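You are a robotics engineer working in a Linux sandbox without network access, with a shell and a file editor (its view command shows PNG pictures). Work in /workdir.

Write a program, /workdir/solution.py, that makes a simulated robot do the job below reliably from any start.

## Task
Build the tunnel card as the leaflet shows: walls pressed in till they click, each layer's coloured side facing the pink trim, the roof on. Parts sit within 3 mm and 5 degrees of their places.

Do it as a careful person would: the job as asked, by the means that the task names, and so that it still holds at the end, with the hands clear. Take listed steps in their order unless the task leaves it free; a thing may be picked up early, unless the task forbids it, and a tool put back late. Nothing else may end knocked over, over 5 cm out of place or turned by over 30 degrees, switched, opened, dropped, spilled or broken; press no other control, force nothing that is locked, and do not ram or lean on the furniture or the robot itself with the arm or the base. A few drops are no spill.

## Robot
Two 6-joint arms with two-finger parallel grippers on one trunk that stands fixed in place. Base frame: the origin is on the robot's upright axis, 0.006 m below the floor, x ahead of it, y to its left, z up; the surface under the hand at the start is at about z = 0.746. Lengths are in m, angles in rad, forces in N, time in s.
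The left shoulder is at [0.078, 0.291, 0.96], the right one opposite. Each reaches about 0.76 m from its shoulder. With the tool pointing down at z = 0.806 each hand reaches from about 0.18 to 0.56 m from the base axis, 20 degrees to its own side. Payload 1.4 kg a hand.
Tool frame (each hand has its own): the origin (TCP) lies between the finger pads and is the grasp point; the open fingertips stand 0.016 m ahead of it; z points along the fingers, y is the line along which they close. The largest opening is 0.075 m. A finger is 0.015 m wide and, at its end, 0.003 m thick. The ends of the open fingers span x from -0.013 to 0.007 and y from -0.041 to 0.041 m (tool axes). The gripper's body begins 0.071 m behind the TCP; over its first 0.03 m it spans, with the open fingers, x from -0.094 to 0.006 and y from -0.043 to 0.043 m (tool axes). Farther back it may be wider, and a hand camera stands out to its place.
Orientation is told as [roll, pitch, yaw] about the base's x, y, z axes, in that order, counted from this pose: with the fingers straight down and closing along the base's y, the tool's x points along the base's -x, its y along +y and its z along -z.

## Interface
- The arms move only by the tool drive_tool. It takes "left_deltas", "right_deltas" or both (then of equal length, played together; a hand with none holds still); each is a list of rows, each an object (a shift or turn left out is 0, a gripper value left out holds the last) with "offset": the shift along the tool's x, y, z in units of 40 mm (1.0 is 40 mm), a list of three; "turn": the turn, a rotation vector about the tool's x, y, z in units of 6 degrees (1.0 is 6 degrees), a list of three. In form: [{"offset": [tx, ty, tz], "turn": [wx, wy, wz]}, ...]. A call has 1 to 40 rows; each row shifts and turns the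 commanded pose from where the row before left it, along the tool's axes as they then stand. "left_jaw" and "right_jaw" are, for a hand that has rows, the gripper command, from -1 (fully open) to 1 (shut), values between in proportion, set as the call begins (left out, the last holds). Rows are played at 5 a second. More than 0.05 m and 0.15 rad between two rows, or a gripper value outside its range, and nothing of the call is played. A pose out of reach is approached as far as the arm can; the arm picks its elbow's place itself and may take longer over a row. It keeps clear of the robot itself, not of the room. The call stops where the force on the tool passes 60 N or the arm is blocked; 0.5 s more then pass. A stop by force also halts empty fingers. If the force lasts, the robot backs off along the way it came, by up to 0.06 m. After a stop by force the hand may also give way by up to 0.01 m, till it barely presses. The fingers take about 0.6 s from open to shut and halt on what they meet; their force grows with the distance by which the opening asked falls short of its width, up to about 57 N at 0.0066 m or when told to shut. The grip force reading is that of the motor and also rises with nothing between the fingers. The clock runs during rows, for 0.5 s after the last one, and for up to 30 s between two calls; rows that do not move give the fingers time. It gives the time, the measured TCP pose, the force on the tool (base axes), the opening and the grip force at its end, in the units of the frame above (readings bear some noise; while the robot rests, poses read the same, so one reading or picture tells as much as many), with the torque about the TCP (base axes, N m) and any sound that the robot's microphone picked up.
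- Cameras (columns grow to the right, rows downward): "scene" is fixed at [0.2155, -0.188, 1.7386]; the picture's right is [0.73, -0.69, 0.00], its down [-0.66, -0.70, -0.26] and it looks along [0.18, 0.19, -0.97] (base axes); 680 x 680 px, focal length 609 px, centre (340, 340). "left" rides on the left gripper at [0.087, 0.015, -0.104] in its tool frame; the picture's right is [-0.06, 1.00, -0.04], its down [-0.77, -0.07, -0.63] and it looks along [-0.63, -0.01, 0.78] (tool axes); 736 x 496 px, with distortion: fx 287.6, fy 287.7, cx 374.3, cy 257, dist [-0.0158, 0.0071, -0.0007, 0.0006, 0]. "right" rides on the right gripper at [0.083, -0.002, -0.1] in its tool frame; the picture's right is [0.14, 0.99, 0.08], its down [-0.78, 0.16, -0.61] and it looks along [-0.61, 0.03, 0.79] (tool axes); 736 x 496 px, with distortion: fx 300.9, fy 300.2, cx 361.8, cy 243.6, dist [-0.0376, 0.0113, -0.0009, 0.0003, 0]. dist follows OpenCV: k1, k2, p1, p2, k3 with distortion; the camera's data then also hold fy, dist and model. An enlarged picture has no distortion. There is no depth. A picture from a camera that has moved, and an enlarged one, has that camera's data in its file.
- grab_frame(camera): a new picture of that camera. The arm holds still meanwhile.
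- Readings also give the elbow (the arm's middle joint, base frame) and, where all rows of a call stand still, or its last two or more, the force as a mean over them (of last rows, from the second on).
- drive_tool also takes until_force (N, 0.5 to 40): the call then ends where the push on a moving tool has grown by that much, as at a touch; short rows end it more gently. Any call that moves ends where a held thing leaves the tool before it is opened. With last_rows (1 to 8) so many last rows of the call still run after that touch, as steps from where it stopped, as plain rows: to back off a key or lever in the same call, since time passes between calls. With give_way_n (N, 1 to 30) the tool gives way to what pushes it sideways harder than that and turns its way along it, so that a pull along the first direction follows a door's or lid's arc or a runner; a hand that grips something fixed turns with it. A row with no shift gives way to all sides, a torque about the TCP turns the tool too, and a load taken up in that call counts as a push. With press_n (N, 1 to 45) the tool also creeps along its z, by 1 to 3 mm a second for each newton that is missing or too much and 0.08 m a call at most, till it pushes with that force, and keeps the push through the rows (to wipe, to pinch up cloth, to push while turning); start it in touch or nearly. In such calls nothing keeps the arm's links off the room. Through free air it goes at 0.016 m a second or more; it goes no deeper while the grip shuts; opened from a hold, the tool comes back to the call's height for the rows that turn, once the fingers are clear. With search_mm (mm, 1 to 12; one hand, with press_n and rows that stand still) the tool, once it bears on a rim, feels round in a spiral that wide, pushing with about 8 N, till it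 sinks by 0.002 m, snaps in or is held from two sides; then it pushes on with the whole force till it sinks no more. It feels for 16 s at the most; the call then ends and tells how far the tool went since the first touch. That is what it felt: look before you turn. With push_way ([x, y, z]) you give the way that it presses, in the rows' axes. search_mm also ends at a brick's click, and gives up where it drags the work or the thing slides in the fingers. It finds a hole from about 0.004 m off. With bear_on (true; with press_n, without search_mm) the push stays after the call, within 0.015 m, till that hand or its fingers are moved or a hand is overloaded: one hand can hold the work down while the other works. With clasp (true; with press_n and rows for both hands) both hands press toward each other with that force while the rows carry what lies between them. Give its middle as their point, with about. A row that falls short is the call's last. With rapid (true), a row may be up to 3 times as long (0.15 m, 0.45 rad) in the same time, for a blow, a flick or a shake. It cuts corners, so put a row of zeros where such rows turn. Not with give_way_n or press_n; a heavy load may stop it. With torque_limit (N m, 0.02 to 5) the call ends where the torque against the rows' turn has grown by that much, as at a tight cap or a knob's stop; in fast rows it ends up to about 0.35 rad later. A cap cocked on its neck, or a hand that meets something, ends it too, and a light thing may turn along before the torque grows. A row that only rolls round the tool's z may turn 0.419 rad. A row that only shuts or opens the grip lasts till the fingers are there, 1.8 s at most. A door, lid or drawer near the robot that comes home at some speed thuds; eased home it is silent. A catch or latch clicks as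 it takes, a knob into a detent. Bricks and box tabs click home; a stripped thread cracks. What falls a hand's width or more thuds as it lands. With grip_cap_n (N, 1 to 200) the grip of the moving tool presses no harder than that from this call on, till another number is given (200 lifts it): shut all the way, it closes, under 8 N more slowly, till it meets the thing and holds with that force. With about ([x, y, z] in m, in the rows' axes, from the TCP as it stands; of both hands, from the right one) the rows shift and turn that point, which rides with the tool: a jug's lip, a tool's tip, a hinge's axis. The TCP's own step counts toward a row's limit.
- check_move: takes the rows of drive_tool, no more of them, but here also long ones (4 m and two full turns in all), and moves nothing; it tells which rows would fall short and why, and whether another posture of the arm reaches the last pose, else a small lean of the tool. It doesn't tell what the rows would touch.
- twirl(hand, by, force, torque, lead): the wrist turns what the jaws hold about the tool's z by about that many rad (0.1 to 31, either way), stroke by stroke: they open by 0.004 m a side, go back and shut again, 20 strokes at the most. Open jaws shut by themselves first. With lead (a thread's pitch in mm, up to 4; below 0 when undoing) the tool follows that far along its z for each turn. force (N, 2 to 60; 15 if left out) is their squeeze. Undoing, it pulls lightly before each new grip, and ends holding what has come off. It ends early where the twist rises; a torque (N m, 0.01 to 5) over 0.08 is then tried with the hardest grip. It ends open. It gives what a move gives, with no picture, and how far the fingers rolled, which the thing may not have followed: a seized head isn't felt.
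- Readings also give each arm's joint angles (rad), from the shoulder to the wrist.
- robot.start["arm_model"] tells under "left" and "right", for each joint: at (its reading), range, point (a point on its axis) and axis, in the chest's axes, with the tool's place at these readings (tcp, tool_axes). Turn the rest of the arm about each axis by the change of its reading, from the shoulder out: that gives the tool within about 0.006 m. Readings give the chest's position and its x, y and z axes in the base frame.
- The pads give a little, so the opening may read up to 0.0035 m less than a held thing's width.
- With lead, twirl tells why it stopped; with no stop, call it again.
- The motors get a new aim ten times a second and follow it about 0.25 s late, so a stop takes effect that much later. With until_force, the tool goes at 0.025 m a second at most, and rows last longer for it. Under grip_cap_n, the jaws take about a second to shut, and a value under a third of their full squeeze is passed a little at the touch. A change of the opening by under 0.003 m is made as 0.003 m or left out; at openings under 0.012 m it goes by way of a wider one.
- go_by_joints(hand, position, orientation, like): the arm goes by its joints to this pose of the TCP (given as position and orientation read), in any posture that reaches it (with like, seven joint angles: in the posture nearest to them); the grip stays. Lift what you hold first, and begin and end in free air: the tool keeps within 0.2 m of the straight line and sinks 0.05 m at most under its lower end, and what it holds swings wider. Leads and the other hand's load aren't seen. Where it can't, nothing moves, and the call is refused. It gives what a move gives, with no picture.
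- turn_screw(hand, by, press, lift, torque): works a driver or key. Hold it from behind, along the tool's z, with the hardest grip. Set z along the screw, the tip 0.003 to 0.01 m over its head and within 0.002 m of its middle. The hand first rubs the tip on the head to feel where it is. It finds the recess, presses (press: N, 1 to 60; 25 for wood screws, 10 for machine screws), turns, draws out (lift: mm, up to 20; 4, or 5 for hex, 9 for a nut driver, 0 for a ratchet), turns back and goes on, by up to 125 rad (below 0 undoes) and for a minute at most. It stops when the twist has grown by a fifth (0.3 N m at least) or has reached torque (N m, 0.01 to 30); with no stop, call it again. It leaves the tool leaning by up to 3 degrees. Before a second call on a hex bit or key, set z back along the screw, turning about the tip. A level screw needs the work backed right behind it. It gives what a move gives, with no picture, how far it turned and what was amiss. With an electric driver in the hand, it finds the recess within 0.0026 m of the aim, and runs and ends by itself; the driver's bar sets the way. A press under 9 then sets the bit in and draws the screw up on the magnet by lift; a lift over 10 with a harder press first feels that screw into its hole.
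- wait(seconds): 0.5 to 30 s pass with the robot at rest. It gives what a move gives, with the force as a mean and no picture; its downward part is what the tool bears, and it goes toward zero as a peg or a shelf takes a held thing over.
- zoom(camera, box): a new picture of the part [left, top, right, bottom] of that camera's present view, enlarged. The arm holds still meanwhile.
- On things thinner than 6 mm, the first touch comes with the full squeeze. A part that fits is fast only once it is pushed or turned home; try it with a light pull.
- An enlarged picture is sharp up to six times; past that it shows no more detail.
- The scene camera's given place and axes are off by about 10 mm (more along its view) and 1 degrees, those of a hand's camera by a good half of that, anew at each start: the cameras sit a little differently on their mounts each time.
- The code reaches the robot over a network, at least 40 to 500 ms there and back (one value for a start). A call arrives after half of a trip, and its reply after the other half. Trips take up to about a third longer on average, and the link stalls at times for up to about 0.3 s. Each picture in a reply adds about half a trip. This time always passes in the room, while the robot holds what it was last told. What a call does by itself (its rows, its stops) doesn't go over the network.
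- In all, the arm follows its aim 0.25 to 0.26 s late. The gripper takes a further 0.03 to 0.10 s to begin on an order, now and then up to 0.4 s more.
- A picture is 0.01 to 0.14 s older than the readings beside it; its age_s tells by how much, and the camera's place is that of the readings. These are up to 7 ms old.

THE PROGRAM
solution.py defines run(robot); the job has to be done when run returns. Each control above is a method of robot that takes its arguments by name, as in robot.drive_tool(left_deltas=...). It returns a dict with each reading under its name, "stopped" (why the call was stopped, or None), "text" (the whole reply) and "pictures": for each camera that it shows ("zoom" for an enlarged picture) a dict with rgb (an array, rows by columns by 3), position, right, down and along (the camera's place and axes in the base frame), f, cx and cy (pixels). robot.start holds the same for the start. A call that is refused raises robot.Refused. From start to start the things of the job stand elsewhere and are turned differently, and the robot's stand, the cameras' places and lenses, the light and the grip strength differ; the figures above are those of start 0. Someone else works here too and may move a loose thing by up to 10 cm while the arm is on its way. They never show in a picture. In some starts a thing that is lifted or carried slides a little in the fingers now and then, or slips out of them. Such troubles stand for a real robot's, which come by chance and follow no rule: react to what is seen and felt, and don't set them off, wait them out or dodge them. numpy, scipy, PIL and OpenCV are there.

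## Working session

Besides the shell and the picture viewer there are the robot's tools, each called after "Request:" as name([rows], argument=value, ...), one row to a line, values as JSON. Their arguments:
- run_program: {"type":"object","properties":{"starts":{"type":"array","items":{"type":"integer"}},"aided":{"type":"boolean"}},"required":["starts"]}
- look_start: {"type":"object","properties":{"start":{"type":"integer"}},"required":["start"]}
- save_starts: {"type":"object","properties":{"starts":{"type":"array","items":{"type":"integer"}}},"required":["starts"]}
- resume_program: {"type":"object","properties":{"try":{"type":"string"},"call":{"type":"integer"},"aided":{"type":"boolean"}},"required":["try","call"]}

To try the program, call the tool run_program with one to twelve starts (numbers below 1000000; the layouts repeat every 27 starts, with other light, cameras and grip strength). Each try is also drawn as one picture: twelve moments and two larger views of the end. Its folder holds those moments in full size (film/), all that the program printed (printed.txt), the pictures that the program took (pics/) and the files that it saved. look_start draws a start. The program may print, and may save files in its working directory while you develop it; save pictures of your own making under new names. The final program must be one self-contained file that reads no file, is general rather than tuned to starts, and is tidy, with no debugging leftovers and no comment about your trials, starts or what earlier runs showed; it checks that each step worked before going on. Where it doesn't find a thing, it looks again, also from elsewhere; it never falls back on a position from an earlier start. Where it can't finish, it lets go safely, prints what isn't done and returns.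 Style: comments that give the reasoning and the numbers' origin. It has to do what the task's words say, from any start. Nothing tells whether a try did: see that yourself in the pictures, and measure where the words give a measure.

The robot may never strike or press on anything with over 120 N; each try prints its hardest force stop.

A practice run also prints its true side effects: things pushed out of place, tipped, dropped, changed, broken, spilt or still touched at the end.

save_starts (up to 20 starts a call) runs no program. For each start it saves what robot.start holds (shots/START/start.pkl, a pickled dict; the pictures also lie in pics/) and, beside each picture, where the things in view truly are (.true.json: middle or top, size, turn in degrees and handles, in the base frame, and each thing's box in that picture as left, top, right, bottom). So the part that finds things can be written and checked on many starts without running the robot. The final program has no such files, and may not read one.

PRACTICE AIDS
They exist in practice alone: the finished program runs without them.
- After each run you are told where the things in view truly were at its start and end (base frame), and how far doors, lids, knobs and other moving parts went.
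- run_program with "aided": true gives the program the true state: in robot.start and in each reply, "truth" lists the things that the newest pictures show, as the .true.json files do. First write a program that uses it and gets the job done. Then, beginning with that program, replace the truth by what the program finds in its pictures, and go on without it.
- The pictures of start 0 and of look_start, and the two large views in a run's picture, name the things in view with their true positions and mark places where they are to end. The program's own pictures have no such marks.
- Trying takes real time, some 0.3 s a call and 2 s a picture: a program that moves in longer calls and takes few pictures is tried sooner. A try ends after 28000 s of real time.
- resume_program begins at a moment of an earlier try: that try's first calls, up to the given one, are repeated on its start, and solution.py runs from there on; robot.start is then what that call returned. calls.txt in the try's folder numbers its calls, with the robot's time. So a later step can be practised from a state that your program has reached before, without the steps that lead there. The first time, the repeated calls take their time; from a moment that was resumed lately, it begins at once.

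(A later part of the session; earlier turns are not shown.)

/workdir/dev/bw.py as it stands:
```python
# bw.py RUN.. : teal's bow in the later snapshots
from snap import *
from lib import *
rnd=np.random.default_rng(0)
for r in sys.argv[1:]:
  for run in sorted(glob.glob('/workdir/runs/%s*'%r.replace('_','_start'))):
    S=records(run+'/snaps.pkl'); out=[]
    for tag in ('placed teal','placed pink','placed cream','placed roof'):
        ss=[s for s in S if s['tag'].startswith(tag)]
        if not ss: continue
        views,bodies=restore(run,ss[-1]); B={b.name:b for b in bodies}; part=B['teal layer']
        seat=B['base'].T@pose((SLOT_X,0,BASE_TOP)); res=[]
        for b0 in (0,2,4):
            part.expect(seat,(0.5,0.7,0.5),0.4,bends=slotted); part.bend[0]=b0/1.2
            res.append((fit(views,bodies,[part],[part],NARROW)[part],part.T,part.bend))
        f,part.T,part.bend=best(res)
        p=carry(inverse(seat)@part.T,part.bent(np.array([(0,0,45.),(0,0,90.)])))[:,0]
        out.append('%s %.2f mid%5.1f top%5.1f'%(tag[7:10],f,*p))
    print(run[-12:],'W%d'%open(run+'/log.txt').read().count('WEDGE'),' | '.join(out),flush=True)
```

Request:
run_program(starts=[144,145,146,147,148,149,150,151,152,153,154,155], aided=true)

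```text
start 144: the program ran to its end; ended at 761 s after 480 calls; force stops 0; side effects: none; picture: runs/081_start144/film.png
truly, at the start (base frame, m): orange sky layer middle [0.439, -0.174, 0.798], turned -85.0 degrees; purple hill layer middle [0.57, 0.207, 0.791], turned -85.0 degrees; teal tree layer middle [0.402, 0.192, 0.793], turned -85.0 degrees; pink tulip layer middle [0.522, -0.166, 0.797], turned -85.0 degrees; cream window layer middle [0.482, 0.199, 0.799], turned -85.0 degrees; tunnel card roof middle [0.607, -0.199, 0.768], turned -119.0 degrees; white grooved wall middle [0.477, 0.295, 0.805], turned 93.0 degrees; white grooved wall middle [0.49, -0.29, 0.805], turned 95.0 degrees; tunnel card base middle [0.503, 0.017, 0.76], turned -85.0 degrees; blue project board middle [0.501, 0.016, 0.759], turned -85.0 degrees
truly, at the end (base frame, m): orange sky layer middle [0.508, 0.014, 0.809], turned -88.0 degrees; purple hill layer middle [0.499, 0.014, 0.802], turned -88.0 degrees; teal tree layer middle [0.489, 0.013, 0.805], turned -88.0 degrees; pink tulip layer middle [0.48, 0.013, 0.808], turned -88.0 degrees; cream window layer middle [0.471, 0.013, 0.81], turned -88.0 degrees; tunnel card roof middle [0.488, 0.013, 0.86], turned -88.0 degrees; white grooved wall middle [0.487, 0.074, 0.809], turned 92.0 degrees; white grooved wall middle [0.491, -0.048, 0.809], turned 92.0 degrees; tunnel card base middle [0.481, 0.013, 0.76], turned -88.0 degrees; blue project board middle [0.48, 0.013, 0.759], turned -87.0 degrees
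The tunnel card is built.

start 145: the program ran to its end; ended at 643 s after 478 calls; force stops 0; side effects: none; picture: runs/081_start145/film.png
truly, at the start (base frame, m): orange sky layer middle [0.403, -0.275, 0.792], turned -90.0 degrees; purple hill layer middle [0.56, 0.076, 0.785], turned -90.0 degrees; teal tree layer middle [0.399, 0.076, 0.788], turned -90.0 degrees; pink tulip layer middle [0.482, -0.275, 0.791], turned -90.0 degrees; cream window layer middle [0.476, 0.076, 0.793], turned -90.0 degrees; tunnel card roof middle [0.565, -0.303, 0.764], turned 90.0 degrees; white grooved wall middle [0.496, 0.166, 0.799], turned 98.0 degrees; white grooved wall middle [0.441, -0.39, 0.799], turned 90.0 degrees; tunnel card base middle [0.479, -0.1, 0.756], turned -90.0 degrees; blue project board middle [0.478, -0.1, 0.755], turned -90.0 degrees
truly, at the end (base frame, m): orange sky layer middle [0.506, -0.104, 0.803], turned -92.0 degrees; purple hill layer middle [0.497, -0.103, 0.796], turned -92.0 degrees; teal tree layer middle [0.488, -0.104, 0.799], turned -92.0 degrees; pink tulip layer middle [0.48, -0.103, 0.802], turned -92.0 degrees; cream window layer middle [0.47, -0.104, 0.804], turned -92.0 degrees; tunnel card roof middle [0.489, -0.104, 0.852], turned -92.0 degrees; white grooved wall middle [0.49, -0.046, 0.803], turned 88.0 degrees; white grooved wall middle [0.486, -0.162, 0.803], turned 88.0 degrees; tunnel card base middle [0.481, -0.103, 0.756], turned -92.0 degrees; blue project board middle [0.478, -0.1, 0.755], turned -90.0 degrees
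The tunnel card is built.

start 146: the program ran to its end; ended at 669 s after 487 calls; force stops 0; side effects: none; picture: runs/081_start146/film.png
truly, at the start (base frame, m): orange sky layer middle [0.395, -0.132, 0.791], turned -89.0 degrees; purple hill layer middle [0.556, 0.245, 0.784], turned -89.0 degrees; teal tree layer middle [0.384, 0.242, 0.786], turned -89.0 degrees; pink tulip layer middle [0.478, -0.13, 0.79], turned -89.0 degrees; cream window layer middle [0.469, 0.243, 0.792], turned -89.0 degrees; tunnel card roof middle [0.574, -0.179, 0.76], turned -68.0 degrees; white grooved wall middle [0.486, 0.366, 0.798], turned 91.0 degrees; white grooved wall middle [0.436, -0.254, 0.798], turned 91.0 degrees; tunnel card base middle [0.472, 0.056, 0.753], turned -89.0 degrees; blue project board middle [0.47, 0.056, 0.752], turned -89.0 degrees
truly, at the end (base frame, m): orange sky layer middle [0.481, 0.05, 0.802], turned -91.0 degrees; purple hill layer middle [0.472, 0.051, 0.795], turned -91.0 degrees; teal tree layer middle [0.461, 0.051, 0.798], turned -91.0 degrees; pink tulip layer middle [0.452, 0.051, 0.801], turned -91.0 degrees; cream window layer middle [0.443, 0.051, 0.803], turned -91.0 degrees; tunnel card roof middle [0.461, 0.05, 0.854], turned 89.0 degrees; white grooved wall middle [0.463, 0.112, 0.802], turned 88.0 degrees; white grooved wall middle [0.46, -0.011, 0.802], turned 89.0 degrees; tunnel card base middle [0.454, 0.051, 0.753], turned -91.0 degrees; blue project board middle [0.453, 0.053, 0.752], turned -92.0 degrees
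Setback: the roof has been moved.
The tunnel card is built.

start 147: the program ran to its end; ended at 593 s after 469 calls; force stops 0; side effects: none; picture: runs/081_start147/film.png
truly, at the start (base frame, m): orange sky layer middle [0.361, -0.2, 0.791], turned -96.0 degrees; purple hill layer middle [0.561, 0.148, 0.784], turned -96.0 degrees; teal tree layer middle [0.393, 0.165, 0.786], turned -96.0 degrees; pink tulip layer middle [0.444, -0.208, 0.79], turned -96.0 degrees; cream window layer middle [0.473, 0.157, 0.792], turned -95.0 degrees; tunnel card roof middle [0.537, -0.25, 0.761], turned 73.0 degrees; white grooved wall middle [0.506, 0.274, 0.798], turned 84.0 degrees; white grooved wall middle [0.373, -0.322, 0.798], turned 83.0 degrees; tunnel card base middle [0.459, -0.026, 0.754], turned -96.0 degrees; blue project board middle [0.457, -0.025, 0.753], turned -96.0 degrees; tunnel card leaflet middle [0.74, -0.075, 0.873], turned -96.0 degrees
truly, at the end (base frame, m): orange sky layer middle [0.484, -0.033, 0.802], turned -95.0 degrees; purple hill layer middle [0.475, -0.032, 0.795], turned -95.0 degrees; teal tree layer middle [0.466, -0.031, 0.798], turned -95.0 degrees; pink tulip layer middle [0.456, -0.03, 0.801], turned -95.0 degrees; cream window layer middle [0.447, -0.029, 0.803], turned -95.0 degrees; tunnel card roof middle [0.466, -0.032, 0.853], turned 85.0 degrees; white grooved wall middle [0.471, 0.029, 0.802], turned 85.0 degrees; white grooved wall middle [0.461, -0.092, 0.802], turned 85.0 degrees; tunnel card base middle [0.458, -0.031, 0.754], turned -95.0 degrees; blue project board middle [0.457, -0.025, 0.753], turned -96.0 degrees
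The tunnel card is built.

start 148: the program ran to its end; ended at 943 s after 559 calls; force stops 0; side effects: none; picture: runs/081_start148/film.png
truly, at the start (base frame, m): orange sky layer middle [0.307, -0.314, 0.8], turned -94.0 degrees; purple hill layer middle [0.5, 0.045, 0.793], turned -94.0 degrees; teal tree layer middle [0.329, 0.057, 0.795], turned -94.0 degrees; pink tulip layer middle [0.39, -0.32, 0.799], turned -94.0 degrees; cream window layer middle [0.412, 0.051, 0.801], turned -94.0 degrees; tunnel card roof middle [0.459, -0.375, 0.769], turned 69.0 degrees; white grooved wall middle [0.44, 0.171, 0.807], turned 86.0 degrees; white grooved wall middle [0.342, -0.412, 0.807], turned 82.0 degrees; tunnel card base middle [0.4, -0.135, 0.762], turned -94.0 degrees; blue project board middle [0.399, -0.134, 0.761], turned -94.0 degrees; beech feed block middle [0.369, 0.649, 0.774], turned -87.0 degrees; black hand wheel middle [0.528, 0.624, 0.79], turned -109.0 degrees; black bearing clamp middle [0.4, 0.729, 0.756], turned -91.0 degrees; tunnel card leaflet middle [0.693, -0.119, 0.881], turned -93.0 degrees; silver bearing block middle [0.404, 0.779, 0.767], turned -94.0 degrees; parts rest middle [0.535, 0.714, 0.76], turned -94.0 degrees
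truly, at the end (base frame, m): orange sky layer middle [0.433, -0.147, 0.812], turned -92.0 degrees; purple hill layer middle [0.423, -0.146, 0.804], turned -92.0 degrees; teal tree layer middle [0.414, -0.146, 0.807], turned -92.0 degrees; pink tulip layer middle [0.404, -0.146, 0.81], turned -92.0 degrees; cream window layer middle [0.394, -0.146, 0.812], turned -92.0 degrees; tunnel card roof middle [0.414, -0.146, 0.863], turned 88.0 degrees; white grooved wall middle [0.416, -0.085, 0.811], turned 88.0 degrees; white grooved wall middle [0.412, -0.208, 0.811], turned 88.0 degrees; tunnel card base middle [0.406, -0.146, 0.762], turned -92.0 degrees; blue project board middle [0.399, -0.134, 0.761], turned -94.0 degrees; beech feed block middle [0.369, 0.649, 0.774], turned -87.0 degrees
The tunnel card is built.

start 149: the program ran to its end; ended at 801 s after 598 calls; force stops 0; side effects: none; picture: runs/081_start149/film.png
truly, at the start (base frame, m): orange sky layer middle [0.449, -0.263, 0.786], turned -90.0 degrees; purple hill layer middle [0.607, 0.101, 0.779], turned -90.0 degrees; teal tree layer middle [0.44, 0.1, 0.781], turned -90.0 degrees; pink tulip layer middle [0.529, -0.263, 0.785], turned -90.0 degrees; cream window layer middle [0.522, 0.1, 0.787], turned -90.0 degrees; tunnel card roof middle [0.605, -0.302, 0.757], turned -65.0 degrees; white grooved wall middle [0.539, 0.22, 0.793], turned 90.0 degrees; white grooved wall middle [0.496, -0.355, 0.793], turned 93.0 degrees; tunnel card base middle [0.524, -0.081, 0.749], turned -90.0 degrees; blue project board middle [0.522, -0.081, 0.748], turned -90.0 degrees; beech feed block middle [0.443, 0.731, 0.763], turned -93.0 degrees; black bearing clamp middle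 [0.455, 0.779, 0.744], turned -86.0 degrees
truly, at the end (base frame, m): orange sky layer middle [0.53, -0.073, 0.798], turned -87.0 degrees; purple hill layer middle [0.52, -0.074, 0.791], turned -87.0 degrees; teal tree layer middle [0.511, -0.074, 0.793], turned -87.0 degrees; pink tulip layer middle [0.502, -0.075, 0.796], turned -87.0 degrees; cream window layer middle [0.493, -0.076, 0.798], turned -87.0 degrees; tunnel card roof middle [0.512, -0.075, 0.848], turned 93.0 degrees; white grooved wall middle [0.508, -0.014, 0.797], turned 93.0 degrees; white grooved wall middle [0.515, -0.135, 0.797], turned 93.0 degrees; tunnel card base middle [0.504, -0.075, 0.749], turned -87.0 degrees; blue project board middle [0.499, -0.076, 0.748], turned -87.0 degrees
The tunnel card is built.

start 150: the program ran to its end; ended at 693 s after 543 calls; force stops 0; side effects: none; picture: runs/081_start150/film.png
truly, at the start (base frame, m): orange sky layer middle [0.39, -0.24, 0.782], turned -85.0 degrees; purple hill layer middle [0.514, 0.127, 0.775], turned -85.0 degrees; teal tree layer middle [0.352, 0.111, 0.777], turned -85.0 degrees; pink tulip layer middle [0.468, -0.232, 0.781], turned -85.0 degrees; cream window layer middle [0.429, 0.119, 0.782], turned -85.0 degrees; tunnel card roof middle [0.554, -0.252, 0.753], turned -85.0 degrees; white grooved wall middle [0.438, 0.236, 0.789], turned 95.0 degrees; white grooved wall middle [0.438, -0.352, 0.789], turned 95.0 degrees; tunnel card base middle [0.449, -0.057, 0.746], turned -85.0 degrees; blue project board middle [0.447, -0.057, 0.745], turned -85.0 degrees; tunnel card leaflet middle [0.729, 0.016, 0.865], turned -85.0 degrees
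truly, at the end (base frame, m): orange sky layer middle [0.475, -0.054, 0.793], turned -84.0 degrees; purple hill layer middle [0.466, -0.055, 0.786], turned -84.0 degrees; teal tree layer middle [0.457, -0.056, 0.788], turned -84.0 degrees; pink tulip layer middle [0.448, -0.057, 0.792], turned -84.0 degrees; cream window layer middle [0.439, -0.059, 0.794], turned -84.0 degrees; tunnel card roof middle [0.457, -0.056, 0.841], turned 96.0 degrees; white grooved wall middle [0.451, 0.002, 0.793], turned 96.0 degrees; white grooved wall middle [0.463, -0.114, 0.793], turned 96.0 degrees; tunnel card base middle [0.45, -0.057, 0.746], turned -84.0 degrees; blue project board middle [0.447, -0.057, 0.745], turned -85.0 degrees; beech feed block middle [0.315, 0.664, 0.759], turned -24.0 degrees
The tunnel card is built.

start 151: the program ran to its end; ended at 670 s after 476 calls; force stops 0; side effects: none; picture: runs/081_start151/film.png
truly, at the start (base frame, m): orange sky layer middle [0.435, -0.304, 0.802], turned -95.0 degrees; purple hill layer middle [0.631, 0.058, 0.794], turned -95.0 degrees; teal tree layer middle [0.459, 0.072, 0.797], turned -95.0 degrees; pink tulip layer middle [0.517, -0.31, 0.8], turned -95.0 degrees; cream window layer middle [0.541, 0.065, 0.802], turned -95.0 degrees; tunnel card roof middle [0.602, -0.372, 0.771], turned 105.0 degrees; white grooved wall middle [0.572, 0.186, 0.809], turned 85.0 degrees; white grooved wall middle [0.463, -0.43, 0.809], turned 85.0 degrees; tunnel card base middle [0.529, -0.123, 0.763], turned -95.0 degrees; blue project board middle [0.527, -0.123, 0.762], turned -95.0 degrees
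truly, at the end (base frame, m): orange sky layer middle [0.535, -0.119, 0.813], turned -93.0 degrees; purple hill layer middle [0.526, -0.118, 0.806], turned -94.0 degrees; teal tree layer middle [0.516, -0.117, 0.809], turned -93.0 degrees; pink tulip layer middle [0.506, -0.117, 0.812], turned -94.0 degrees; cream window layer middle [0.497, -0.117, 0.814], turned -93.0 degrees; tunnel card roof middle [0.516, -0.118, 0.865], turned -94.0 degrees; white grooved wall middle [0.519, -0.056, 0.813], turned 86.0 degrees; white grooved wall middle [0.512, -0.18, 0.813], turned 87.0 degrees; tunnel card base middle [0.508, -0.117, 0.763], turned -94.0 degrees; blue project board middle [0.505, -0.114, 0.762], turned -91.0 degrees
The tunnel card is built.

start 152: the program ran to its end; ended at 692 s after 536 calls; force stops 0; side effects: none; picture: runs/081_start152/film.png
truly, at the start (base frame, m): orange sky layer middle [0.329, -0.18, 0.785], turned -93.0 degrees; purple hill layer middle [0.507, 0.168, 0.778], turned -93.0 degrees; teal tree layer middle [0.344, 0.176, 0.781], turned -93.0 degrees; pink tulip layer middle [0.409, -0.184, 0.784], turned -93.0 degrees; cream window layer middle [0.422, 0.172, 0.786], turned -93.0 degrees; tunnel card roof middle [0.493, -0.241, 0.756], turned 72.0 degrees; white grooved wall middle [0.448, 0.288, 0.792], turned 87.0 degrees; white grooved wall middle [0.361, -0.299, 0.792], turned 87.0 degrees; tunnel card base middle [0.416, -0.006, 0.749], turned -93.0 degrees; blue project board middle [0.414, -0.006, 0.748], turned -93.0 degrees; tunnel card leaflet middle [0.676, 0.045, 0.868], turned -94.0 degrees
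truly, at the end (base frame, m): orange sky layer middle [0.443, -0.022, 0.796], turned -97.0 degrees; purple hill layer middle [0.434, -0.021, 0.789], turned -97.0 degrees; teal tree layer middle [0.425, -0.02, 0.792], turned -97.0 degrees; pink tulip layer middle [0.415, -0.019, 0.795], turned -97.0 degrees; cream window layer middle [0.406, -0.018, 0.797], turned -97.0 degrees; tunnel card roof middle [0.425, -0.021, 0.845], turned 83.0 degrees; white grooved wall middle [0.432, 0.038, 0.796], turned 83.0 degrees; white grooved wall middle [0.418, -0.079, 0.796], turned 83.0 degrees; tunnel card base middle [0.417, -0.019, 0.749], turned -97.0 degrees; blue project board middle [0.414, -0.006, 0.748], turned -93.0 degrees
The tunnel card is built.

start 153: the program ran to its end; ended at 726 s after 534 calls; force stops 0; side effects: none; picture: runs/081_start153/film.png
truly, at the start (base frame, m): orange sky layer middle [0.459, -0.114, 0.798], turned -85.0 degrees; purple hill layer middle [0.588, 0.261, 0.791], turned -85.0 degrees; teal tree layer middle [0.423, 0.246, 0.794], turned -85.0 degrees; pink tulip layer middle [0.541, -0.106, 0.797], turned -85.0 degrees; cream window layer middle [0.502, 0.253, 0.799], turned -85.0 degrees; tunnel card roof middle [0.625, -0.15, 0.769], turned 97.0 degrees; white grooved wall middle [0.511, 0.373, 0.806], turned 95.0 degrees; white grooved wall middle [0.524, -0.204, 0.806], turned 82.0 degrees; tunnel card base middle [0.521, 0.073, 0.761], turned -85.0 degrees; blue project board middle [0.519, 0.073, 0.76], turned -85.0 degrees
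truly, at the end (base frame, m): orange sky layer middle [0.521, 0.07, 0.81], turned -82.0 degrees; purple hill layer middle [0.512, 0.07, 0.803], turned -81.0 degrees; teal tree layer middle [0.503, 0.068, 0.805], turned -81.0 degrees; pink tulip layer middle [0.493, 0.066, 0.808], turned -81.0 degrees; cream window layer middle [0.484, 0.065, 0.81], turned -81.0 degrees; tunnel card roof middle [0.502, 0.067, 0.859], turned 99.0 degrees; white grooved wall middle [0.494, 0.127, 0.809], turned 99.0 degrees; white grooved wall middle [0.512, 0.008, 0.809], turned 99.0 degrees; tunnel card base middle [0.495, 0.066, 0.761], turned -81.0 degrees; blue project board middle [0.495, 0.07, 0.76], turned -82.0 degrees
The tunnel card is built.

start 154: the program ran to its end; ended at 670 s after 415 calls; force stops 0; side effects: none; picture: runs/081_start154/film.png
truly, at the start (base frame, m): orange sky layer middle [0.376, -0.235, 0.788], turned -85.0 degrees; purple hill layer middle [0.51, 0.158, 0.78], turned -85.0 degrees; teal tree layer middle [0.337, 0.143, 0.783], turned -85.0 degrees; pink tulip layer middle [0.46, -0.227, 0.786], turned -85.0 degrees; cream window layer middle [0.42, 0.15, 0.789], turned -85.0 degrees; tunnel card roof middle [0.552, -0.249, 0.757], turned -62.0 degrees; white grooved wall middle [0.43, 0.276, 0.795], turned 95.0 degrees; white grooved wall middle [0.426, -0.355, 0.795], turned 95.0 degrees; tunnel card base middle [0.44, -0.039, 0.749], turned -85.0 degrees; blue project board middle [0.438, -0.039, 0.748], turned -85.0 degrees; tunnel card leaflet middle [0.714, 0.107, 0.868], turned -86.0 degrees
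truly, at the end (base frame, m): orange sky layer middle [0.468, -0.039, 0.8], turned -85.0 degrees; purple hill layer middle [0.458, -0.039, 0.792], turned -85.0 degrees; teal tree layer middle [0.449, -0.04, 0.795], turned -85.0 degrees; pink tulip layer middle [0.439, -0.04, 0.798], turned -85.0 degrees; cream window layer middle [0.429, -0.042, 0.8], turned -85.0 degrees; tunnel card roof middle [0.449, -0.039, 0.852], turned 95.0 degrees; white grooved wall middle [0.443, 0.023, 0.799], turned 95.0 degrees; white grooved wall middle [0.455, -0.103, 0.799], turned 95.0 degrees; tunnel card base middle [0.441, -0.041, 0.749], turned -85.0 degrees; blue project board middle [0.438, -0.039, 0.748], turned -85.0 degrees
The tunnel card is built.

start 155: the program ran to its end; ended at 687 s after 460 calls; force stops 0; side effects: none; picture: runs/081_start155/film.png
truly, at the start (base frame, m): orange sky layer middle [0.419, -0.248, 0.799], turned -87.0 degrees; purple hill layer middle [0.565, 0.135, 0.792], turned -87.0 degrees; teal tree layer middle [0.393, 0.125, 0.794], turned -87.0 degrees; pink tulip layer middle [0.503, -0.243, 0.798], turned -87.0 degrees; cream window layer middle [0.478, 0.13, 0.8], turned -87.0 degrees; tunnel card roof middle [0.593, -0.267, 0.769], turned -87.0 degrees; white grooved wall middle [0.489, 0.254, 0.807], turned 93.0 degrees; white grooved wall middle [0.466, -0.369, 0.807], turned 93.0 degrees; tunnel card base middle [0.489, -0.057, 0.761], turned -87.0 degrees; blue project board middle [0.487, -0.057, 0.76], turned -87.0 degrees
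truly, at the end (base frame, m): orange sky layer middle [0.465, -0.061, 0.811], turned -86.0 degrees; purple hill layer middle [0.455, -0.062, 0.804], turned -86.0 degrees; teal tree layer middle [0.445, -0.062, 0.806], turned -86.0 degrees; pink tulip layer middle [0.436, -0.063, 0.81], turned -86.0 degrees; cream window layer middle [0.426, -0.064, 0.812], turned -86.0 degrees; tunnel card roof middle [0.445, -0.063, 0.862], turned -86.0 degrees; white grooved wall middle [0.441, -0.001, 0.811], turned 94.0 degrees; white grooved wall middle [0.449, -0.125, 0.811], turned 94.0 degrees; tunnel card base middle [0.437, -0.063, 0.761], turned -86.0 degrees; blue project board middle [0.436, -0.063, 0.76], turned -86.0 degrees
The tunnel card is built.
```

```bash
cd /workdir; python3 dev/sum.py 081; grep -c "heard: pop" runs/081*/log.txt | grep -v ":0"; cd dev; OMP_NUM_THREADS=1 python3 bw.py 081 | sed -E 's/ [0-9.]+ mid *-?[0-9.]+ top//g'
```

```text
144 lef:0 P21/2/1 rig:0 P15/1/1 ora:0 s20 pur:0 s26 tea:0 s29 w304(0.42 0 -2 1 1 0 0) pin:1 s32 cre:0 s29 roo:0 P6/1/0
145 lef:0 P3/1/1 rig:0 P12/2/1 ora:1 s20 pur:0 c89 w203(0.73 -5 3 -3 -1 -0 -1) w220(0.68 5 5 0 1 0 2) w225(0.92 5 -3 3 1 -0 1) pur:1 s26 tea:0 s32 pin:0 s29 cre:0 s26 roo:0 P6/2/0
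146 lef:0 P6/1/1 rig:1 P9/1/1 ora:0 s20 pur:0 s29 tea:0 s29 pin:0 s29 cre:0 s29 !440<roof has been moved> wide452(0.616) w461(0.92 0 3 0 0 1 -1) roo:0 P6/1/0
147 w37(0.81 2 0 -6 0 -1 0) lef:1 P12/1/1 w87(0.86 2 0 -7 0 -2 0) rig:0 P15/1/1 ora:2 s20 pur:0 s52 tea:0 c86 tea:0 s29 pin:0 s29 cre:0 s26 roo:0 P6/0/0
148 lef:0 P6/1/1 rig:0 P12/2/1 ora:1 s20 w192(0.50 10 -2 -2 -1 -0 5) pur:1 c87 w224(0.71 -7 1 2 0 0 2) w240(0.36 6 0 2 -1 -0 1) w245(0.90 7 -2 -2 -1 -0 -2) pur:1 s26 tea:0 c87 w335(0.46 11 3 -1 2 -0 4) tea:1 c83 tea:0 s32 p411(0.91 1.3 0.8 0.3 -0.3 -0.7 -0.2) pin:0 s23 cre:0 s29 roo:0 P6/2/0
149 lef:0 P3/0/1 rig:0 P6/1/1 ora:0 s26 pur:0 c73 w235(0.77 4 0 -1 -0 -0 1) c67 c74 w258(0.82 3 -0 -0 -0 -0 1) s32 w317(0.42 -6 3 -3 0 0 2) tea:2 c49 c58 w381(0.91 5 -0 -0 -0 -0 -1) s29 pin:2 s29 cre:1 s26 roo:0 P6/1/0
150 lef:0 P36/4/1 rig:1 P33/2/1 ora:1 s20 pur:0 s29 w271(0.87 -0 4 0 0 0 -0) w308(0.28 -8 3 -1 1 0 1) tea:2 s29 w385(0.43 11 1 -1 2 -0 5) pin:2 s23 p451(0.90 -0.4 1.4 0.2 0.0 0.1 0.1) cre:0 s29 roo:0 P6/2/0
151 wide10(0.291) lef:0 P15/2/1 rig:0 P18/2/1 ora:0 s32 w230(0.90 -5 0 1 0 -0 -1) pur:0 c84 w242(0.91 3 -0 -0 -0 -0 -1) s23 tea:0 s26 w341(0.80 3 -0 0 -0 -0 0) pin:0 s26 p386(0.91 0.1 1.2 0.2 0.1 -0.1 -0.1) cre:0 s26 roo:0 P6/1/0
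152 lef:0 P21/1/1 w76(0.83 2 -0 -8 -0 -1 -0) rig:0 P15/0/1 ora:0 s20 pur:0 c88 w221(0.71 6 0 -0 0 -0 -1) pur:1 c88 w258(0.77 3 -0 1 -0 -0 -3) w277(0.37 5 -3 -2 -1 -0 2) pur:2 s29 tea:0 s32 pin:0 s32 cre:1 s29 roo:0 P6/0/0
153 lef:0 P27/1/1 rig:0 P24/1/1 ora:0 s20 w241(0.66 -1 -0 -0 -0 -0 3) pur:1 c89 pur:0 s29 tea:0 s29 pin:0 s26 cre:0 s29 roo:0 P6/1/0
154 lef:0 P18/1/1 rig:0 P15/1/1 ora:0 s20 pur:0 s26 tea:0 s26 pin:0 s29 p326(0.90 -1.0 1.6 0.2 -0.0 0.2 0.0) cre:0 s26 roo:0 P6/1/0
155 lef:0 P9/1/1 rig:0 P9/1/1 ora:0 s26 pur:0 s29 tea:0 s26 pin:0 s29 cre:0 s29 roo:0 P6/0/0
081_start144 W0 tea  0.5 | pin  2.0 | cre  2.4 | roo  2.4
081_start145 W0 tea -0.4 | pin -0.4 | cre -0.4 | roo -0.0
081_start146 W0 tea -0.3 | pin -0.2 | cre -0.3 | roo -0.2
081_start147 W0 tea  0.4 | pin  0.2 | cre  0.1 | roo -0.2
081_start148 W0 tea  3.2 | pin  3.1 | cre  3.1 | roo  2.8
081_start149 W0 tea -0.4 | pin -0.2 | cre  0.1 | roo  0.1
081_start150 W0 tea -0.1 | pin  1.6 | cre  1.7 | roo  1.6
081_start151 W0 tea  0.1 | pin  0.6 | cre  0.8 | roo  0.8
081_start152 W0 tea -0.5 | pin -0.6 | cre -0.4 | roo -0.3
081_start153 W0 tea  0.2 | pin  1.1 | cre  1.1 | roo  1.0
081_start154 W0 tea  0.0 | pin  0.1 | cre  0.5 | roo  0.1
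081_start155 W0 tea  0.3 | pin  0.3 | cre  0.3 | roo  0.0
```

```bash
cd /workdir && cp -r src src_081 && ls runs | tail -15 && wc -l src/*.py && cat lg.sh && cat build.py
```

```text
078_start136
079_start124
080_start124
081_start144
081_start145
081_start146
081_start147
081_start148
081_start149
081_start150
081_start151
081_start152
081_start153
081_start154
081_start155
   70 src/a_base.py
   45 src/b_shapes.py
  128 src/c_kit.py
  343 src/d_vision.py
  231 src/e_arm.py
  241 src/f_cell.py
  184 src/g_find.py
  112 src/h_plan.py
  486 src/i_job.py
 1840 total
#!/bin/bash
# lg.sh RUN [from to] [extra filter]
f=$(ls -d /workdir/runs/${1/_/_start})/log.txt
awk -v a=${2:-0} -v b=${3:-99999} '$1>=a && $1<=b' $f | grep -v -E "${4:-travel|hunt|glance|locate|peck|down|press|colour|mount}" | sed -E 's/ +/ /g; s/\[ /[/g; s/ \]/]/g' | cut -c1-200
import sys,re,glob
# build.py final | dev [extra files]
mode=sys.argv[1]; files=sorted(glob.glob('/workdir/src/*.py')); s=''
for f in files:
    s+=open(f).read()
    if f.endswith('a_base.py') and mode!='final': s+=open('/workdir/dev/log.py').read()
if mode=='final': s=''.join(l for l in s.splitlines(True) if not l.rstrip().endswith('# DEV'))
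for f in sys.argv[2:]: s+='\n'+open(f).read()
open('/workdir/solution.py' if mode!='lib' else '/workdir/dev/lib.py','w').write(s); compile(s,'solution.py','exec')
```

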